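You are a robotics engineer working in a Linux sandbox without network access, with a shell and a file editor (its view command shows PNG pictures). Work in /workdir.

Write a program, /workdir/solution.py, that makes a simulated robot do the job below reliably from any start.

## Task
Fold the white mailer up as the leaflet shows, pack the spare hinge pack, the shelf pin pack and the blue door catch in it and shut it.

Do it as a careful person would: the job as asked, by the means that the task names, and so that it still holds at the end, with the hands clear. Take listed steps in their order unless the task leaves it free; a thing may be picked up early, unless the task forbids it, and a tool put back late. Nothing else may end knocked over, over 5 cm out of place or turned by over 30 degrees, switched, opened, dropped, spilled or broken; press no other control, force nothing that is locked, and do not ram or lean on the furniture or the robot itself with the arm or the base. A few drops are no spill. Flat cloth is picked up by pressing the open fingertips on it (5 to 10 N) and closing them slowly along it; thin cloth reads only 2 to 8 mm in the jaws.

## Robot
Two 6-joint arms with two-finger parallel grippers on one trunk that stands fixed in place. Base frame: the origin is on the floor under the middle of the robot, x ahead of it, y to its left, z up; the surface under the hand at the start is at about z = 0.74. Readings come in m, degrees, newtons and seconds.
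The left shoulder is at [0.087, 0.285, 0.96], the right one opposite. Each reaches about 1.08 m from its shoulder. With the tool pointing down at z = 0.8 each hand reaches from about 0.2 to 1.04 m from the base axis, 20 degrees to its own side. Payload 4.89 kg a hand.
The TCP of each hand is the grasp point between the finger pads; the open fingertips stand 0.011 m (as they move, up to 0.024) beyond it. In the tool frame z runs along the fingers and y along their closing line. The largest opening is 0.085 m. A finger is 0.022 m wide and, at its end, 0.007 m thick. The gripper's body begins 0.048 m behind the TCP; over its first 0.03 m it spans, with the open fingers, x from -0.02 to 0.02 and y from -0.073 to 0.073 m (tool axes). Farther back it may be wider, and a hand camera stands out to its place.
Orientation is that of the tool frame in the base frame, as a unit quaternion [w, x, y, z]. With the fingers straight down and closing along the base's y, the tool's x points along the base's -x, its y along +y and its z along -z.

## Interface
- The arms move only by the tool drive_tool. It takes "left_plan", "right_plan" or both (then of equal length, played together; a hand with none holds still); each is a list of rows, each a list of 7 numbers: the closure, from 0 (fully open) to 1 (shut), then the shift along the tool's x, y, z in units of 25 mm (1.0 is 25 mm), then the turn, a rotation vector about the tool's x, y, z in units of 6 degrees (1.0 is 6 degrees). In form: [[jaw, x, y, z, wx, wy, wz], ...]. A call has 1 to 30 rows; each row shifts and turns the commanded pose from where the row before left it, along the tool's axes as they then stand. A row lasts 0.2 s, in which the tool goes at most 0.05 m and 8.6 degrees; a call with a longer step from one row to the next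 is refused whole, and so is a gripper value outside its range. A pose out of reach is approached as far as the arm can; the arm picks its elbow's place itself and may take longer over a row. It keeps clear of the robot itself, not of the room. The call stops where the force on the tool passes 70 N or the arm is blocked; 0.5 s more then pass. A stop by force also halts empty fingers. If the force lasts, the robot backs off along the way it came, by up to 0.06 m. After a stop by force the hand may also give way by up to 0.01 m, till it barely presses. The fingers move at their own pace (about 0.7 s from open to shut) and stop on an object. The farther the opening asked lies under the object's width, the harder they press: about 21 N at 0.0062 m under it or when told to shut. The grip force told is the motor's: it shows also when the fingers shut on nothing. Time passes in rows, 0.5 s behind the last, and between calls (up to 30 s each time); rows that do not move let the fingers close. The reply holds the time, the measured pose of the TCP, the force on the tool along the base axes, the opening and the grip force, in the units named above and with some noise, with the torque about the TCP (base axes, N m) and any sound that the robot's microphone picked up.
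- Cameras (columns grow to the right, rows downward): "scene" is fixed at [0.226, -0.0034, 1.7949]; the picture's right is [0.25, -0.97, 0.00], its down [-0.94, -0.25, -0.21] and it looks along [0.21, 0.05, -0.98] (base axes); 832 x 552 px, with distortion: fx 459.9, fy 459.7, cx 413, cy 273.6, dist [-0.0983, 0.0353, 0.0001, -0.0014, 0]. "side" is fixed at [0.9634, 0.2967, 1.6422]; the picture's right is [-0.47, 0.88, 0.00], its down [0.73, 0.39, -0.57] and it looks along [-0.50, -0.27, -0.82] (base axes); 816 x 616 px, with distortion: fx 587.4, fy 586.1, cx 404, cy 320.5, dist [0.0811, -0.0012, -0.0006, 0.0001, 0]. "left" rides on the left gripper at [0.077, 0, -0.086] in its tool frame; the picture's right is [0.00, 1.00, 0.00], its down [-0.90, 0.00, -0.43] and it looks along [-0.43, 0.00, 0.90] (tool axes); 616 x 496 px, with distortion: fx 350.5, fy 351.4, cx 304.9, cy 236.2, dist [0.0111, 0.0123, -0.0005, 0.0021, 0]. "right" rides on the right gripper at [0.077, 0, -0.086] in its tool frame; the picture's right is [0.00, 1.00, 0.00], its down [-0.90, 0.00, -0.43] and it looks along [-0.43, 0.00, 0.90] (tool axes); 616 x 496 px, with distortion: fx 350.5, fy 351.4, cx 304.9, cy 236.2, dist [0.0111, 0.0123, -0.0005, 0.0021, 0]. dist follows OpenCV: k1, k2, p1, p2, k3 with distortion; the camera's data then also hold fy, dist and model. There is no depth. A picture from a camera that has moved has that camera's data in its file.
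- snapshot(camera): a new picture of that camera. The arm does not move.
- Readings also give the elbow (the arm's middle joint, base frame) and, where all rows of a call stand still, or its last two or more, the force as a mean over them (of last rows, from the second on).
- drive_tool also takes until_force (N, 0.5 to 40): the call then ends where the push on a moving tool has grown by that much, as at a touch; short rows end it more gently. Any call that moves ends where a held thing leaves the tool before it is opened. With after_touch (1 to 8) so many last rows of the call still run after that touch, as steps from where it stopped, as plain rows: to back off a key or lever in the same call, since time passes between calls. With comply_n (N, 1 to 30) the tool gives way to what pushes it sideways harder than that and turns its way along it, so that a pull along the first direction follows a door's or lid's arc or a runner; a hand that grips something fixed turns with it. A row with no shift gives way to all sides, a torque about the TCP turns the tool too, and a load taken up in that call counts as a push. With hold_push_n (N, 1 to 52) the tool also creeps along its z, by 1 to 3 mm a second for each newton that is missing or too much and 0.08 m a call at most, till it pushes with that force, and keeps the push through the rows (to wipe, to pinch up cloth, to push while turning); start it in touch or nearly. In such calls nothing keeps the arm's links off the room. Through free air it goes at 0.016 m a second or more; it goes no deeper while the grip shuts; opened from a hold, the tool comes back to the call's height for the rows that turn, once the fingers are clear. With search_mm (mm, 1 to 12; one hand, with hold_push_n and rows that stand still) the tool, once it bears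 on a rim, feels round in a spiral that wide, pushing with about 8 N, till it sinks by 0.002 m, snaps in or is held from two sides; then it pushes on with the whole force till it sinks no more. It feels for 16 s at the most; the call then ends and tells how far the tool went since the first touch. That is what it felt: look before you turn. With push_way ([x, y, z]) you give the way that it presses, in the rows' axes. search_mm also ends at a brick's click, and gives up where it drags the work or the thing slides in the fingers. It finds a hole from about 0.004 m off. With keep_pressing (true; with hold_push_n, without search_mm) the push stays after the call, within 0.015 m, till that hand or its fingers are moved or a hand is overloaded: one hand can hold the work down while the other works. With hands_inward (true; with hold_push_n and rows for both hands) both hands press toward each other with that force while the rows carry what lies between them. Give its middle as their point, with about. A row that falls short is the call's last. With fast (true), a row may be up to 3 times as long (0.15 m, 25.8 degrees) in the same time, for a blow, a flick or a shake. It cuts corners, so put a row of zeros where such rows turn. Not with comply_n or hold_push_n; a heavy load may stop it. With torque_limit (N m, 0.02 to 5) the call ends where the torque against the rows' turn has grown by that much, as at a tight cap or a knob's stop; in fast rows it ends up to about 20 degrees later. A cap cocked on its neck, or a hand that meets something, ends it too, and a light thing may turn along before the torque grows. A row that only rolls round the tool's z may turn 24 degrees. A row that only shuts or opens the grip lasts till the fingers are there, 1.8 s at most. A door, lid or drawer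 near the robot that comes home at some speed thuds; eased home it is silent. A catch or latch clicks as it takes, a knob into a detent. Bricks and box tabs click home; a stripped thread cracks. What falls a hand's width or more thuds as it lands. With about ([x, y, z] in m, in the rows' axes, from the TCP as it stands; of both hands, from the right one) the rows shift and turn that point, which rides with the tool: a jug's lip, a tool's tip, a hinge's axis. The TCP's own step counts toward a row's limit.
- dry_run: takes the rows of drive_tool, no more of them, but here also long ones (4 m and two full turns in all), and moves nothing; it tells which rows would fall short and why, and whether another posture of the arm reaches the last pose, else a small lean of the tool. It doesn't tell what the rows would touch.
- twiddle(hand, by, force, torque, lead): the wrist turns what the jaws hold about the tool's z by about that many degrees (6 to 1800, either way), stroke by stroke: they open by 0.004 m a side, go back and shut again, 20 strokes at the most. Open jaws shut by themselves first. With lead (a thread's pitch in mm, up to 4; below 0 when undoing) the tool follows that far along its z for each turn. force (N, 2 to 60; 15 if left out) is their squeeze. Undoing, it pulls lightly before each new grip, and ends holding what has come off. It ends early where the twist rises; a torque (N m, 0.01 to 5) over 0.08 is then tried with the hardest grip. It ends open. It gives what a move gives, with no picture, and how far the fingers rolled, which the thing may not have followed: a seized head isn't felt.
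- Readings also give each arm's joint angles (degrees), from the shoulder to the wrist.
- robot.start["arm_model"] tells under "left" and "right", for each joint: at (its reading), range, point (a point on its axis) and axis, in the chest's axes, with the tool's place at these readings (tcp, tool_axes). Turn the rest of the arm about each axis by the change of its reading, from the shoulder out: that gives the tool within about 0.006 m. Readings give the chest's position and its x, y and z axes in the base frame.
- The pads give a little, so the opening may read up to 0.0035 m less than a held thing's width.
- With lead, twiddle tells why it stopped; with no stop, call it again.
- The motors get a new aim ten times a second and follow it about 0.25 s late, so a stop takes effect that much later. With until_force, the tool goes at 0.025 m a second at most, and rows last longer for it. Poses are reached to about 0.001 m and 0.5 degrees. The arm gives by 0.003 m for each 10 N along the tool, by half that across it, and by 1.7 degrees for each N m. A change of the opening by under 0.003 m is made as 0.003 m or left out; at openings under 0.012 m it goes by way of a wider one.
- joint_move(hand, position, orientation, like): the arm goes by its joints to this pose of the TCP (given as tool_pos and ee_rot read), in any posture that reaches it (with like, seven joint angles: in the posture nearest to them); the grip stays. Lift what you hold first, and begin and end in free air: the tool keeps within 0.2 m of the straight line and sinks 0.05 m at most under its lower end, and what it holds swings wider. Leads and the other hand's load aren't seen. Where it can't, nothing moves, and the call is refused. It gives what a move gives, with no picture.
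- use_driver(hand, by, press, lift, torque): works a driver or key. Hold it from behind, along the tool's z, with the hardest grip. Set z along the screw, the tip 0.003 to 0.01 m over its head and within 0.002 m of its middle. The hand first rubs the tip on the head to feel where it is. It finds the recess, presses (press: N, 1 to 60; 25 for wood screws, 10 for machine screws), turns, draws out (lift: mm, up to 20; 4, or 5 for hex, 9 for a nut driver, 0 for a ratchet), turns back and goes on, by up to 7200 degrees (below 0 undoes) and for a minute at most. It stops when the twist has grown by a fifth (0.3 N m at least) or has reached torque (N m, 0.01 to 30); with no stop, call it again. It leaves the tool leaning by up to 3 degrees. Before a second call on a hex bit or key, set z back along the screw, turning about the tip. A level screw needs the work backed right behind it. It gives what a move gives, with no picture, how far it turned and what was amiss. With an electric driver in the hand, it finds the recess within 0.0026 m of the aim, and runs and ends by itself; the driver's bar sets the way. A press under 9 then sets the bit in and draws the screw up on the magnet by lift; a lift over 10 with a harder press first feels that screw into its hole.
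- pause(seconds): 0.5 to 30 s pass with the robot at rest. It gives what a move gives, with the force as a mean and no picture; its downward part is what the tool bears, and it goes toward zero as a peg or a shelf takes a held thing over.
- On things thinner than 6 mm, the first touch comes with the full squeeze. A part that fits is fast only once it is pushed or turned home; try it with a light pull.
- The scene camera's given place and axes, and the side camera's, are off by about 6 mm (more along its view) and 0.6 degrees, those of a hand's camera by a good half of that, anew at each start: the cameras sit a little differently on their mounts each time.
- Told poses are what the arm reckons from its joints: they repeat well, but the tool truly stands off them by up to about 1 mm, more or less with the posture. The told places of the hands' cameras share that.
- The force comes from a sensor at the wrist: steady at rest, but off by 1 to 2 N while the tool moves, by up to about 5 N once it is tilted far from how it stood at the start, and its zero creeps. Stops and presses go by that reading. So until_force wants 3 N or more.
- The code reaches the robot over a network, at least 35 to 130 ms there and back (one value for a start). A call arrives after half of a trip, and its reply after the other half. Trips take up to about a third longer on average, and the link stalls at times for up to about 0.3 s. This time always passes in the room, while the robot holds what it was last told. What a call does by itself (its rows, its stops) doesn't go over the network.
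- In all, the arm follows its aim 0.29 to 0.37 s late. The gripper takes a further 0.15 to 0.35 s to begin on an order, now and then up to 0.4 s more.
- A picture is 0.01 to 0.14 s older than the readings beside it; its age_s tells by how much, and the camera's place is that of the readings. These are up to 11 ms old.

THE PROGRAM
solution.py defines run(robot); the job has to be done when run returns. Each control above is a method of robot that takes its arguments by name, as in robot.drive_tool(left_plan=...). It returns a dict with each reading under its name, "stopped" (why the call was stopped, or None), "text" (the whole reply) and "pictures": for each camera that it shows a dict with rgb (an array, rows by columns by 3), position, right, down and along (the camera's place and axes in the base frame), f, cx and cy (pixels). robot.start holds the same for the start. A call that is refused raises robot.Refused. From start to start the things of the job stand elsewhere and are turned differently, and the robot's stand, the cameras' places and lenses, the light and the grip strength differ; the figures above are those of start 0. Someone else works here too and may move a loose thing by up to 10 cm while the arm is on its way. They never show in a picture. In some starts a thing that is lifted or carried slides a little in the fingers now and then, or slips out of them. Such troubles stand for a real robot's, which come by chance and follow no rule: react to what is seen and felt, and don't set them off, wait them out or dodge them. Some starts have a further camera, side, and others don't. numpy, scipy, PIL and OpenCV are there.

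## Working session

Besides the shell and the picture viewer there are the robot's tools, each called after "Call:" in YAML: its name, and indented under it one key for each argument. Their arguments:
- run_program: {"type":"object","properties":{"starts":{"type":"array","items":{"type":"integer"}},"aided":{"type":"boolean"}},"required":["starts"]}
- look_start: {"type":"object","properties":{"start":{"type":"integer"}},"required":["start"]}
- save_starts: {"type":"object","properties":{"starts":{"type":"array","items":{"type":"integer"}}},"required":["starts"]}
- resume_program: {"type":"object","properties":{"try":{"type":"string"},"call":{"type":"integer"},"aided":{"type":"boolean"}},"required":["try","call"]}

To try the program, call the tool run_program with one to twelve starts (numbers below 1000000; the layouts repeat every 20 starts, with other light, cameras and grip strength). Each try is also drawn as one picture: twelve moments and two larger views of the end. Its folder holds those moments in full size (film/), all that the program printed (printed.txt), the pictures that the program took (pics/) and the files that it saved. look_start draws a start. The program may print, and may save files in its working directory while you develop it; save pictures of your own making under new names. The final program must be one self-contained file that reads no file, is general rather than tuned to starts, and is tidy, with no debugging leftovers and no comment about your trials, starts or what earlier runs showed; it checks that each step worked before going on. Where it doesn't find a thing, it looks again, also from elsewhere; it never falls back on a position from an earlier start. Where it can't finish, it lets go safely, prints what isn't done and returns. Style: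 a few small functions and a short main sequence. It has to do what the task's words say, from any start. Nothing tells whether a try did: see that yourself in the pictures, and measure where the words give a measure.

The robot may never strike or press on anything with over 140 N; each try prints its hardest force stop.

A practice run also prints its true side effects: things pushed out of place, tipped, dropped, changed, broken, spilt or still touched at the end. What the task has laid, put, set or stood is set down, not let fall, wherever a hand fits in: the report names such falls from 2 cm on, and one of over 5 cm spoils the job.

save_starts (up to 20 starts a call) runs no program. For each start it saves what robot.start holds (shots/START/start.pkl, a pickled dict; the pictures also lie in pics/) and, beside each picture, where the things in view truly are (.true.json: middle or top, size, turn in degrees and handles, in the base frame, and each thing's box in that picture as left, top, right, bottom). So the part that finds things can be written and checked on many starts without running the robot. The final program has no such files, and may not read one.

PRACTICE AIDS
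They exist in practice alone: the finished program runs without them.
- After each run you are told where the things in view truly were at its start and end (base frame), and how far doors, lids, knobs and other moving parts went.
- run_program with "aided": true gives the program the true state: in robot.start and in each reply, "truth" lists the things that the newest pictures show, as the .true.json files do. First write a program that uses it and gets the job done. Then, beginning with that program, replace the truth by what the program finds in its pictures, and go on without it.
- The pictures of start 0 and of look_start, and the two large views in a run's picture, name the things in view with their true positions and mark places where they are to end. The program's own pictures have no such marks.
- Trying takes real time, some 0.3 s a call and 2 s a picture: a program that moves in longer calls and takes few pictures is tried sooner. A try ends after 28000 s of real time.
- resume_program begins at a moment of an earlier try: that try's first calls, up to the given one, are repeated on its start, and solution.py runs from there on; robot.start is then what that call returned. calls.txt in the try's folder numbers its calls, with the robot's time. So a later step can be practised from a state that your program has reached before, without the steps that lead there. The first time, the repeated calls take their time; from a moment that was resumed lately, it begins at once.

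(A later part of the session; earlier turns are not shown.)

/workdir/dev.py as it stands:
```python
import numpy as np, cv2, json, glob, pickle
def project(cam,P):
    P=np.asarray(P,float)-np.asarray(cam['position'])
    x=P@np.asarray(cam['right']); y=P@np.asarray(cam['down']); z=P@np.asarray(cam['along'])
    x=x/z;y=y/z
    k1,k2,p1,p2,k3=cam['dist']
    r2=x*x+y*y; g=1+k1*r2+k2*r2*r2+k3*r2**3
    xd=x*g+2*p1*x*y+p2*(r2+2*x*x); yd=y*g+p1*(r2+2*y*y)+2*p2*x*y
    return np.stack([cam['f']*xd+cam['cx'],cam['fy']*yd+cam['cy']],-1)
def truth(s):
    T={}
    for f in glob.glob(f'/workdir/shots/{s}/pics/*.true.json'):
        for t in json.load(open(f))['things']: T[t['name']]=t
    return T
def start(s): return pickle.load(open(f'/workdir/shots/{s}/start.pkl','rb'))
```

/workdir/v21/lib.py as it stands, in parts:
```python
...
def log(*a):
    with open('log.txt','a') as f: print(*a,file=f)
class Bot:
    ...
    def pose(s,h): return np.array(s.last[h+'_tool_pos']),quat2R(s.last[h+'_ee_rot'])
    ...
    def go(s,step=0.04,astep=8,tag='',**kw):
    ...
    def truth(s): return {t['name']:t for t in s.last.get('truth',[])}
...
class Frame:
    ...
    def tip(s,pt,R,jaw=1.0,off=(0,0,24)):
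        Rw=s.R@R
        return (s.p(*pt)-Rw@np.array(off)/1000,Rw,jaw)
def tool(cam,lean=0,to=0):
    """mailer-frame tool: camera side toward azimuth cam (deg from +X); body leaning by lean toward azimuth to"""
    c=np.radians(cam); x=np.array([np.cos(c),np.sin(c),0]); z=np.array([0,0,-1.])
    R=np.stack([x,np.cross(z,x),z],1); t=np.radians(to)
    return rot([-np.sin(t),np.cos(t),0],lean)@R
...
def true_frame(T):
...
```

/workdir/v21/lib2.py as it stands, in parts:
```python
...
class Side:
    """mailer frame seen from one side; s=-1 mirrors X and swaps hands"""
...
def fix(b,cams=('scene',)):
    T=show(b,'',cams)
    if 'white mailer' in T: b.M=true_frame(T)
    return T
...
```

```bash
cd /workdir; cat > solution.py <<'E'
import sys,os,time
sys.path.insert(0,'/workdir')
from steps import *
def run(robot):
    b=Bot(robot); T=b.truth(); M0=true_frame(T); b.M=M0; S=Side(b,-1)
    S.go(None,[(b.cmd['right'][0]+[0,-0.25,0.05],None)])
    P=lambda y,z,X=30,c=0:S.pose((X,y,z),tool(-90+c),0,(-11,0))
    S.go([P(-150,70),P(-148,10)])
    # approach only, no card contact
    S.go([P(-146,4),P(-145,-0.8),P(-138,-0.8),P(-131,-0.8),P(-131,-0.8)],step=0.03); log(S.tip((-11,0)).round(1))
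    for y in (-130,-129,-128,-127,-126,-125): S.go([P(y,-0.8)]); log(S.tip((-11,0)).round(1))
    for X,c,z in ((30,0,-0.8),(30,0,-0.8),(60,0,-0.8),(-30,0,-0.8),(30,0,0.3)):
        S.go([P(-140,10,X)]); fix(b); log(b.M.o)
        r=S.go([P(-136.4,4,X,c),P(-135.4,z,X,c),P(-125.4,z,X,c),P(-125.4,z,X,c),P(-125.4,z,X,c)],step=0.03); log(S.tip((-11,0)).round(1))
E
python3 mock.py 0
```

```text
start 0 ok; calls 24 time 26
```

Call:
run_program:
  starts: [0]
  aided: true

```text
start 0: the program ran to its end; ended at 26 s after 24 calls; force stops 2, the hardest at 70 N; side effects: none; picture: runs/024_start0/film.png
truly, at the start (base frame, m): white mailer middle [0.435, 0.068, 0.741], turned -96.0 degrees; spare hinge pack middle [0.367, 0.415, 0.75], turned -146.0 degrees; white mailer inside top [0.439, 0.068, 0.743], turned -96.0 degrees; shelf pin pack middle [0.624, -0.235, 0.749], turned 66.0 degrees; blue door catch middle [0.368, -0.217, 0.748], turned 28.0 degrees; white mailer right lid wing middle [0.619, -0.071, 0.741], turned to 0.0 degrees (shut 90.0, open 0.0); white mailer right back ear middle [0.519, -0.075, 0.741], turned to 0.0 degrees (shut 90.0, open 0.0); white mailer left lid wing middle [0.642, 0.169, 0.741], turned to 0.0 degrees (shut 90.0, open 0.0); white mailer left back ear middle [0.545, 0.193, 0.741], turned to 0.0 degrees (shut 90.0, open 0.0); white mailer left inner wall middle [0.456, 0.276, 0.741], turned to 0.0 degrees (shut 90.0, open 0.0); top tray middle [0.55, 0.64, 0.755], turned -90.0 degrees; white mailer right inner wall middle [0.415, -0.14, 0.741], turned to 0.0 degrees (shut 90.0, open 0.0); white mailer right wall top middle [0.418, -0.106, 0.741], turned to 0.0 degrees (shut 90.0, open 0.0); white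 mailer left wall top middle [0.452, 0.242, 0.741], turned to 0.0 degrees (shut 90.0, open 0.0); mailer leaflet middle [0.88, 0.112, 0.873], turned -89.0 degrees; white mailer right outer wall middle [0.422, -0.071, 0.741], turned to 0.0 degrees (shut 90.0, open 0.0)
truly, at the end (base frame, m): white mailer middle [0.455, 0.065, 0.742], turned -96.0 degrees; spare hinge pack middle [0.367, 0.415, 0.75], turned -146.0 degrees; white mailer inside top [0.459, 0.065, 0.743], turned -96.0 degrees; shelf pin pack middle [0.624, -0.235, 0.749], turned 66.0 degrees; blue door catch middle [0.368, -0.217, 0.748], turned 28.0 degrees; white mailer front wall middle [0.358, 0.075, 0.742], turned to -0.0 degrees (shut 90.0, open 0.0); white mailer left front ear middle [0.372, 0.209, 0.742], turned to 0.0 degrees (shut 90.0, open 0.0); white mailer right front ear middle [0.346, -0.059, 0.742], turned to 0.0 degrees (shut 90.0, open 0.0); white mailer left outer wall middle [0.469, 0.204, 0.742], turned to -0.0 degrees (shut 90.0, open 0.0); white mailer left wall top middle [0.473, 0.239, 0.742], turned to 0.0 degrees (shut 90.0, open 0.0); white mailer right outer wall middle [0.441, -0.074, 0.742], turned to -0.0 degrees (shut 90.0, open 0.0); white mailer left inner wall middle [0.476, 0.273, 0.742], turned to -0.0 degrees (shut 90.0, open 0.0); white mailer back wall middle [0.553, 0.055, 0.742], turned to 0.0 degrees (shut 90.0, open 0.0); white mailer right wall top middle [0.438, -0.109, 0.742], turned to 0.0 degrees (shut 90.0, open 0.0); white mailer left back ear middle [0.565, 0.19, 0.742], turned to 0.0 degrees (shut 90.0, open 0.0); white mailer right inner wall middle [0.434, -0.143, 0.742], turned to 0.0 degrees (shut 90.0, open 0.0)
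truly, parts that move: white mailer right lid wing turns from 90 (shut) to 0 (open) degrees: 0 at the start, 0 to 0 on the way, 0 at the end; white mailer right back ear turns from 90 (shut) to 0 (open) degrees: 0 at the start, 0 to 0 on the way, 0 at the end; white mailer left lid wing turns from 90 (shut) to 0 (open) degrees: 0 at the start, 0 to 0 on the way, 0 at the end; white mailer left back ear turns from 90 (shut) to 0 (open) degrees: 0 at the start, 0 to 0 on the way, 0 at the end; white mailer left inner wall turns from 90 (shut) to 0 (open) degrees: 0 at the start, 0 to 0 on the way, -0 at the end; white mailer right inner wall turns from 90 (shut) to 0 (open) degrees: 0 at the start, 0 to 0 on the way, 0 at the end; white mailer right wall top turns from 90 (shut) to 0 (open) degrees: 0 at the start, 0 to 0 on the way, 0 at the end; white mailer left wall top turns from 90 (shut) to 0 (open) degrees: 0 at the start, 0 to 0 on the way, 0 at the end
```

```bash
cd /workdir; cut -c1-110 runs/024_start0/log.txt | head -60
```

```text
[1]  r t=1.9 e=0.3 a=0.2 F=-0.3 0.2 0.1 w=85 
[2]  l t=5.4 e=1.1 a=0.2 F=0.2 -0.2 0.4 w=0 
[3]  l t=7.0 e=5.2 a=0.2 F=0.3 -0.2 0.2 w=0 STOP stopped in row 5 (left hand): the force on the tool passed it
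[  30.6 -136.     0. ]
[4]  l t=8.0 e=0.7 a=0.2 F=0.2 -0.7 2.8 w=0 
[  30.4 -130.1   -0.2]
[5]  l t=8.9 e=0.6 a=0.2 F=-0.0 -0.6 3.7 w=0 
[  29.8 -128.8   -0.3]
[6]  l t=9.8 e=0.7 a=0.0 F=0.2 -2.5 4.6 w=0 
[  30.  -128.4   -0.2]
[7]  l t=10.7 e=1.1 a=0.0 F=0.7 -2.6 3.8 w=0 
[ 3.020e+01 -1.278e+02 -1.000e-01]
[8]  l t=11.8 e=0.9 a=0.1 F=-0.3 -1.0 4.0 w=0 
[ 2.980e+01 -1.265e+02 -1.000e-01]
[9]  l t=12.6 e=1.2 a=0.0 F=0.6 -2.7 3.9 w=0 
[ 2.99e+01 -1.26e+02 -1.00e-01]
[10]  l t=13.5 e=0.7 a=0.1 F=0.1 0.1 -0.1 w=0 
   ##  hold [-0.  0. -0.] [-0.  3.] -96.0 0 
[0.43892998 0.06753905 0.74      ]
[12]  l t=15.3 e=0.7 a=0.3 F=-0.5 -1.6 4.3 w=0 
[  30.2 -125.6   -0.2]
[13]  l t=16.2 e=0.6 a=0.2 F=-0.0 0.2 -0.3 w=0 
   ##  hold [ 0.  0. -0.] [0. 4.] -96.0 0 
[0.44301801 0.06695282 0.74      ]
[15]  l t=17.9 e=0.6 a=0.3 F=-0.1 -1.6 4.6 w=0 
[  29.9 -125.5   -0.2]
[16]  l t=18.8 e=0.9 a=0.3 F=0.1 -0.1 -0.1 w=0 
   ##  hold [-1.  0.  0.] [1. 4.] -96.0 0 
[0.44680595 0.06646673 0.74      ]
[18]  l t=20.3 e=5.7 a=0.3 F=0.4 -0.6 0.4 w=0 STOP stopped in row 5 (left hand): the force on the tool passed 
[  59.8 -131.1   -0. ]
[19]  l t=21.6 e=0.7 a=0.4 F=-0.3 -0.0 -0.1 w=0 
   ##  hold [-1.  1.  0.] [0. 0.] -96.0 0 
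[0.44675858 0.06645664 0.74      ]
[21]  l t=23.4 e=0.8 a=0.4 F=-0.3 -1.3 3.0 w=0 
[ -29.6 -125.1   -0.2]
[22]  l t=24.5 e=0.4 a=0.3 F=0.5 -0.0 0.0 w=0 
   ##  hold [-0.  0. -0.] [0. 4.] -96.0 0 
[0.45093253 0.06603612 0.74      ]
[24]  l t=26.2 e=0.6 a=0.1 F=-0.2 -0.6 0.2 w=0 
[ 2.970e+01 -1.251e+02 -1.000e-01]
```

```bash
cd /workdir; ls; wc -l *.py
```

```text
__pycache__
dev.py
exp19.py
geo.py
lg
lib.py
lib2.py
mock.py
pics
runs
shots
solution.py
start0
steps.py
v21
   15 dev.py
   82 exp19.py
   76 geo.py
  105 lib.py
   45 lib2.py
  106 mock.py
   14 solution.py
  126 steps.py
  569 total
```

```bash
cd /workdir; cat lib.py; cat lib2.py
```

```text
import numpy as np, cv2
from scipy.spatial.transform import Rotation as Rot
DOWN=np.array([[-1.,0,0],[0,1,0],[0,0,-1]])
def rot(axis,deg):
    a=np.asarray(axis,float); return Rot.from_rotvec(a/np.linalg.norm(a)*np.radians(deg)).as_matrix()
def quat2R(q): return Rot.from_quat([q[1],q[2],q[3],q[0]]).as_matrix()
def R2quat(R):
    q=Rot.from_matrix(R).as_quat(); return [float(q[3]),float(q[0]),float(q[1]),float(q[2])]
def axes(z,y):
    z=np.asarray(z,float); z=z/np.linalg.norm(z); y=np.asarray(y,float); y=y-z*(y@z); y/=np.linalg.norm(y)
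    return np.stack([np.cross(y,z),y,z],1)
def log(*a):
    with open('log.txt','a') as f: print(*a,file=f)
class Bot:
    def __init__(s,robot):
        s.r=robot; s.last=robot.start; s.cmd={}; s.jaw={}; s.n=0; s.M=Frame(0,0,0)
        for h in ('left','right'):
            s.cmd[h]=s.pose(h); s.jaw[h]=float(np.clip(1-s.last[h+'_gripper_width']/0.085,0,1))
    def pose(s,h): return np.array(s.last[h+'_tool_pos']),quat2R(s.last[h+'_ee_rot'])
    def force(s,h): return np.array(s.last[h+'_contact_force'])
    def rows(s,h,poses,jaws):
        p,R=s.cmd[h]; out=[]
        for (q,Q),j in zip(poses,jaws):
            out.append([float(j)]+list(map(float,R.T@(q-p)/0.025))+list(map(float,np.degrees(Rot.from_matrix(R.T@Q).as_rotvec())/6)))
            p,R=q,Q
        return out
    def go(s,step=0.04,astep=8,tag='',**kw):
        ways={h:kw.pop(h) for h in ('left','right') if h in kw}
        ways={h:(w if isinstance(w,list) else [w]) for h,w in ways.items()}
        K=max(len(w) for w in ways.values())
        cur={h:(s.cmd[h][0],s.cmd[h][1],s.jaw[h]) for h in ways}; seq={h:[] for h in ways}
        for k in range(K):
            nxt={}
            n=1
            for h,w in ways.items():
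                t=w[min(k,len(w)-1)]
                p=cur[h][0] if t[0] is None else np.asarray(t[0],float); R=cur[h][1] if t[1] is None else t[1]; j=t[2] if len(t)>2 else cur[h][2]
                nxt[h]=(p,R,j)
                n=max(n,int(np.ceil(np.linalg.norm(p-cur[h][0])/step-1e-6)),int(np.ceil(np.degrees(Rot.from_matrix(cur[h][1].T@R).magnitude())/astep-1e-6)))
            for h in ways:
                p0,R0,j0=cur[h]; p,R,j=nxt[h]; w=Rot.from_matrix(R0.T@R).as_rotvec()
                for i in range(1,n+1):
                    seq[h].append((p0+(p-p0)*i/n,R0@Rot.from_rotvec(w*i/n).as_matrix(),j0+(j-j0)*i/n))
            cur=nxt
        N=len(next(iter(seq.values())))
        for a in range(0,N,30):
            args={h+'_plan':s.rows(h,[(p,R) for p,R,j in q[a:a+30]],[j for p,R,j in q[a:a+30]]) for h,q in seq.items()}
            s.last=s.r.drive_tool(**args,**kw); s.n+=1
            for h,q in seq.items():
                p,R,j=q[a:a+30][-1]; s.jaw[h]=j
                m=s.pose(h)
                log(f"[{s.n}] {tag} {h[0]} t={s.last['clock']:.1f} e={np.linalg.norm(m[0]-p)*1000:.1f} a={np.degrees(Rot.from_matrix(m[1].T@R).magnitude()):.1f} F={' '.join('%.1f'%v for v in s.M.R.T@s.force(h))} w={s.last[h+'_gripper_width']*1000:.0f} {'' if not s.last['stopped'] else 'STOP '+s.last['stopped'][:70]}")
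                s.cmd[h]=m if (s.last['stopped'] or 'hold_push_n' in kw) else (p,R)
            if s.last['stopped']: break
        return s.last
    def snap(s,cam):
        s.last={**s.last,**s.r.snapshot(camera=cam)}; s.n+=1
        return s.last['pictures'][cam]
    def truth(s): return {t['name']:t for t in s.last.get('truth',[])}
SHORT={'front wall':'F','back wall':'B','lid':'lid','tuck flap':'tuck'}
for sd in ('left','right'):
    for a,c in (('front ear','fe'),('back ear','be'),('outer wall','ow'),('wall top','wt'),('inner wall','iw'),('lid wing','wing')): SHORT[sd+' '+a]=sd[0].upper()+c
def show(b,tag='',cams=()):
    T={}
    for c in cams:
        b.snap(c); T.update(b.truth())
    T.update(b.truth())
    m=T.get('white mailer',{})
    log('   ##',tag,'hold',(b.M.R.T@b.force(getattr(b,'holder','left'))).round(0),b.M.inv(m['centre']).round(0)[:2] if m else '',m.get('yaw'),m.get('tilt'),' '.join(f"{v}={T['white mailer '+k]['now']:.1f}" for k,v in SHORT.items() if 'white mailer '+k in T and abs(T['white mailer '+k]['now'])>0.3))
    return T
class Frame:
    def __init__(s,x,y,yaw,z=0.74): s.o=np.array([x,y,z]); s.R=rot([0,0,1],yaw); s.yaw=yaw
    def p(s,x,y,z): return s.o+s.R@np.array([x,y,z])/1000
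    def inv(s,p): return s.R.T@(np.asarray(p)-s.o)*1000
    def d(s,*v): return s.R@np.array(v,float)
    def tip(s,pt,R,jaw=1.0,off=(0,0,24)):
        Rw=s.R@R
        return (s.p(*pt)-Rw@np.array(off)/1000,Rw,jaw)
def tool(cam,lean=0,to=0):
    """mailer-frame tool: camera side toward azimuth cam (deg from +X); body leaning by lean toward azimuth to"""
    c=np.radians(cam); x=np.array([np.cos(c),np.sin(c),0]); z=np.array([0,0,-1.])
    R=np.stack([x,np.cross(z,x),z],1); t=np.radians(to)
    return rot([-np.sin(t),np.cos(t),0],lean)@R
def dry(b,**ways):
    """ways: hand -> list of (p,R,jaw), equal length"""
    args={h+'_plan':b.rows(h,[(t[0],t[1]) for t in w],[t[2] for t in w]) for h,w in ways.items()}
    try: return b.r.dry_run(**args)
    except b.r.Refused as e: return {'text':'REFUSED '+str(e)}
def true_frame(T):
    m=T['white mailer']; c=np.array(m['centre']); yaw=m['yaw']
    ref={'left inner wall':(-178,0),'right inner wall':(178,0),'left wall top':(-171.3,0),'right wall top':(171.3,0),'left outer wall':(-108.3,0),'right outer wall':(108.3,0),'back wall':(0,66.5),'front wall':(0,-66.5),'lid':(0,129.4),'tuck flap':(0,259.1),'left lid wing':(-97,192.8),'right lid wing':(97,192.8),'left back ear':(-105,98.7),'right back ear':(105,98.7)}
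    A=[(0,0)];B=[c[:2]]
    for k,v in ref.items():
        t=T.get('white mailer '+k)
        if t and t['pivot'][2]<0.7435 and abs(np.hypot(*v)/1000-np.linalg.norm(np.array(t['pivot'][:2])-c[:2]))<0.0015: A.append(v);B.append(t['pivot'][:2])
    A=np.array(A)/1000;B=np.array(B)
    if len(A)>3:
        a=A-A.mean(0);bb=B-B.mean(0); yaw=np.degrees(np.arctan2((a[:,0]*bb[:,1]-a[:,1]*bb[:,0]).sum(),(a*bb).sum()))
        c=B.mean(0)-rot([0,0,1],yaw)[:2,:2]@A.mean(0)
    return Frame(c[0],c[1],yaw)
def tipat(b,h,off=(0,0,24),cmd=False):
    p,R=b.cmd[h] if cmd else b.pose(h); return b.M.inv(p+R@np.array(off)/1000)
cs=lambda a:np.array([np.cos(np.radians(a)),np.sin(np.radians(a))])
def press(b,h,n,rows=2):
    return b.go(**{h:[(None,None)]*rows},hold_push_n=n,keep_pressing=True,push_way=list(map(float,b.cmd[h][1].T@[0,0,-1.])))
from lib import *
import lib
NOM={'ang':{},'play':(),'b':None}
def nominal(b,play='',**ang): NOM['ang'].update(ang); NOM['play']=play.split(); NOM['b']=b
def tipz(w): return 24.2-57.15*(1-np.sqrt(1-((w/2-5)/57.15)**2))
MX=np.diag([-1.,1,1]); MY=np.diag([1.,-1,1])
class Side:
    """mailer frame seen from one side; s=-1 mirrors X and swaps hands"""
    def __init__(o,b,s): o.b=b; o.s=s; o.work,o.other=('right','left') if s>0 else ('left','right'); o.n='R' if s>0 else 'L'; b.holder=o.other
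    def pose(o,pt,R,gap=0,at=(0,0)):
        if o.s<0: pt=(-pt[0],pt[1],pt[2]); R=MX@R@MY; at=(at[0],-at[1])
        return o.b.M.tip(pt,R,1-gap/85,(*at,tipz(gap)))
    def go(o,work=None,other=None,**kw):
        kw.setdefault('step',0.045)
        return o.b.go(**{h:w for h,w in ((o.work,work),(o.other,other)) if w is not None},**kw)
    def tip(o,at=(0,0),h=None): return tipat(o.b,h or o.work,(at[0],at[1]*o.s,24))*[o.s,1,1]
    def force(o,h=None): return o.b.M.R.T@o.b.force(h or o.work)*[o.s,1,1]
    def shift(o,dx,dy): o.b.M.o=o.b.M.p(dx*o.s,dy,0)
def lowest(R,gap=0):
    return 11*abs(R[2,0])+(gap/2+6.5)*abs(R[2,1])
def wait(b,t): b.last=b.r.pause(seconds=t); b.n+=1
def unhold(S):
    b=S.b; h=S.other
    b.go(**{h:[(b.cmd[h][0]+[0,0,0.03],None),(None,None)]}); b.cmd[h]=b.pose(h)
def hold(S,xy,R,N,work=None,via=(),z=3,top=70):
    z+=lowest(R)
    S.go(work,list(via)+[S.pose((*xy,top),R),S.pose((*xy,z+6),R)])
    S.go(None,S.pose((*xy,z-4),R),step=0.01); press(S.b,S.other,N)
def pry(S,hinge,az,R,end,flip=False,N=20,first=13):
    out=cs(az); hinge=np.array(hinge,float); T=tool(az+180*flip); at=(11 if flip else -11,0)
    P=lambda r,z:S.pose((*(hinge+out*r),z),T,0,at)
    f0=S.force(); S.go([P(R+7,4),P(R+6,-0.8),P(R-4,-0.8),P(R-first,-0.8),P(R-first,-0.8)],step=0.03); r=R-first
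    for k in range(2):
        n=(S.force()-f0)[:2]@out
        if n>N-3: break
        r-=min(8,(N-n)/2); S.go([P(r,-0.8)]*2)
    r1=(S.tip(at)[:2]-hinge)@out; c=r1-r; S.shift(*(out*(r1-R))); log('N %.1f z %.1f shift %.1f c %.1f'%(n,S.tip(at)[2],r1-R,c))
    A=lambda a:P(*((R-np.interp(a,[0,30,90],[c,c,3.5]))*cs(a)+[0,np.interp(a,[0,40],[-0.8,1.5])]))
    S.go([A(a) for a in (4,9,15,22,30,38,46,54,63,72,81,90,100,110) if a<=end],step=0.04)
    return P
def fix(b,cams=('scene',)):
    T=show(b,'',cams)
    if 'white mailer' in T: b.M=true_frame(T)
    return T
def heard(b): log([l for l in b.last['text'].split('\n') if 'sound' in l or 'hear' in l or 'click' in l])
```

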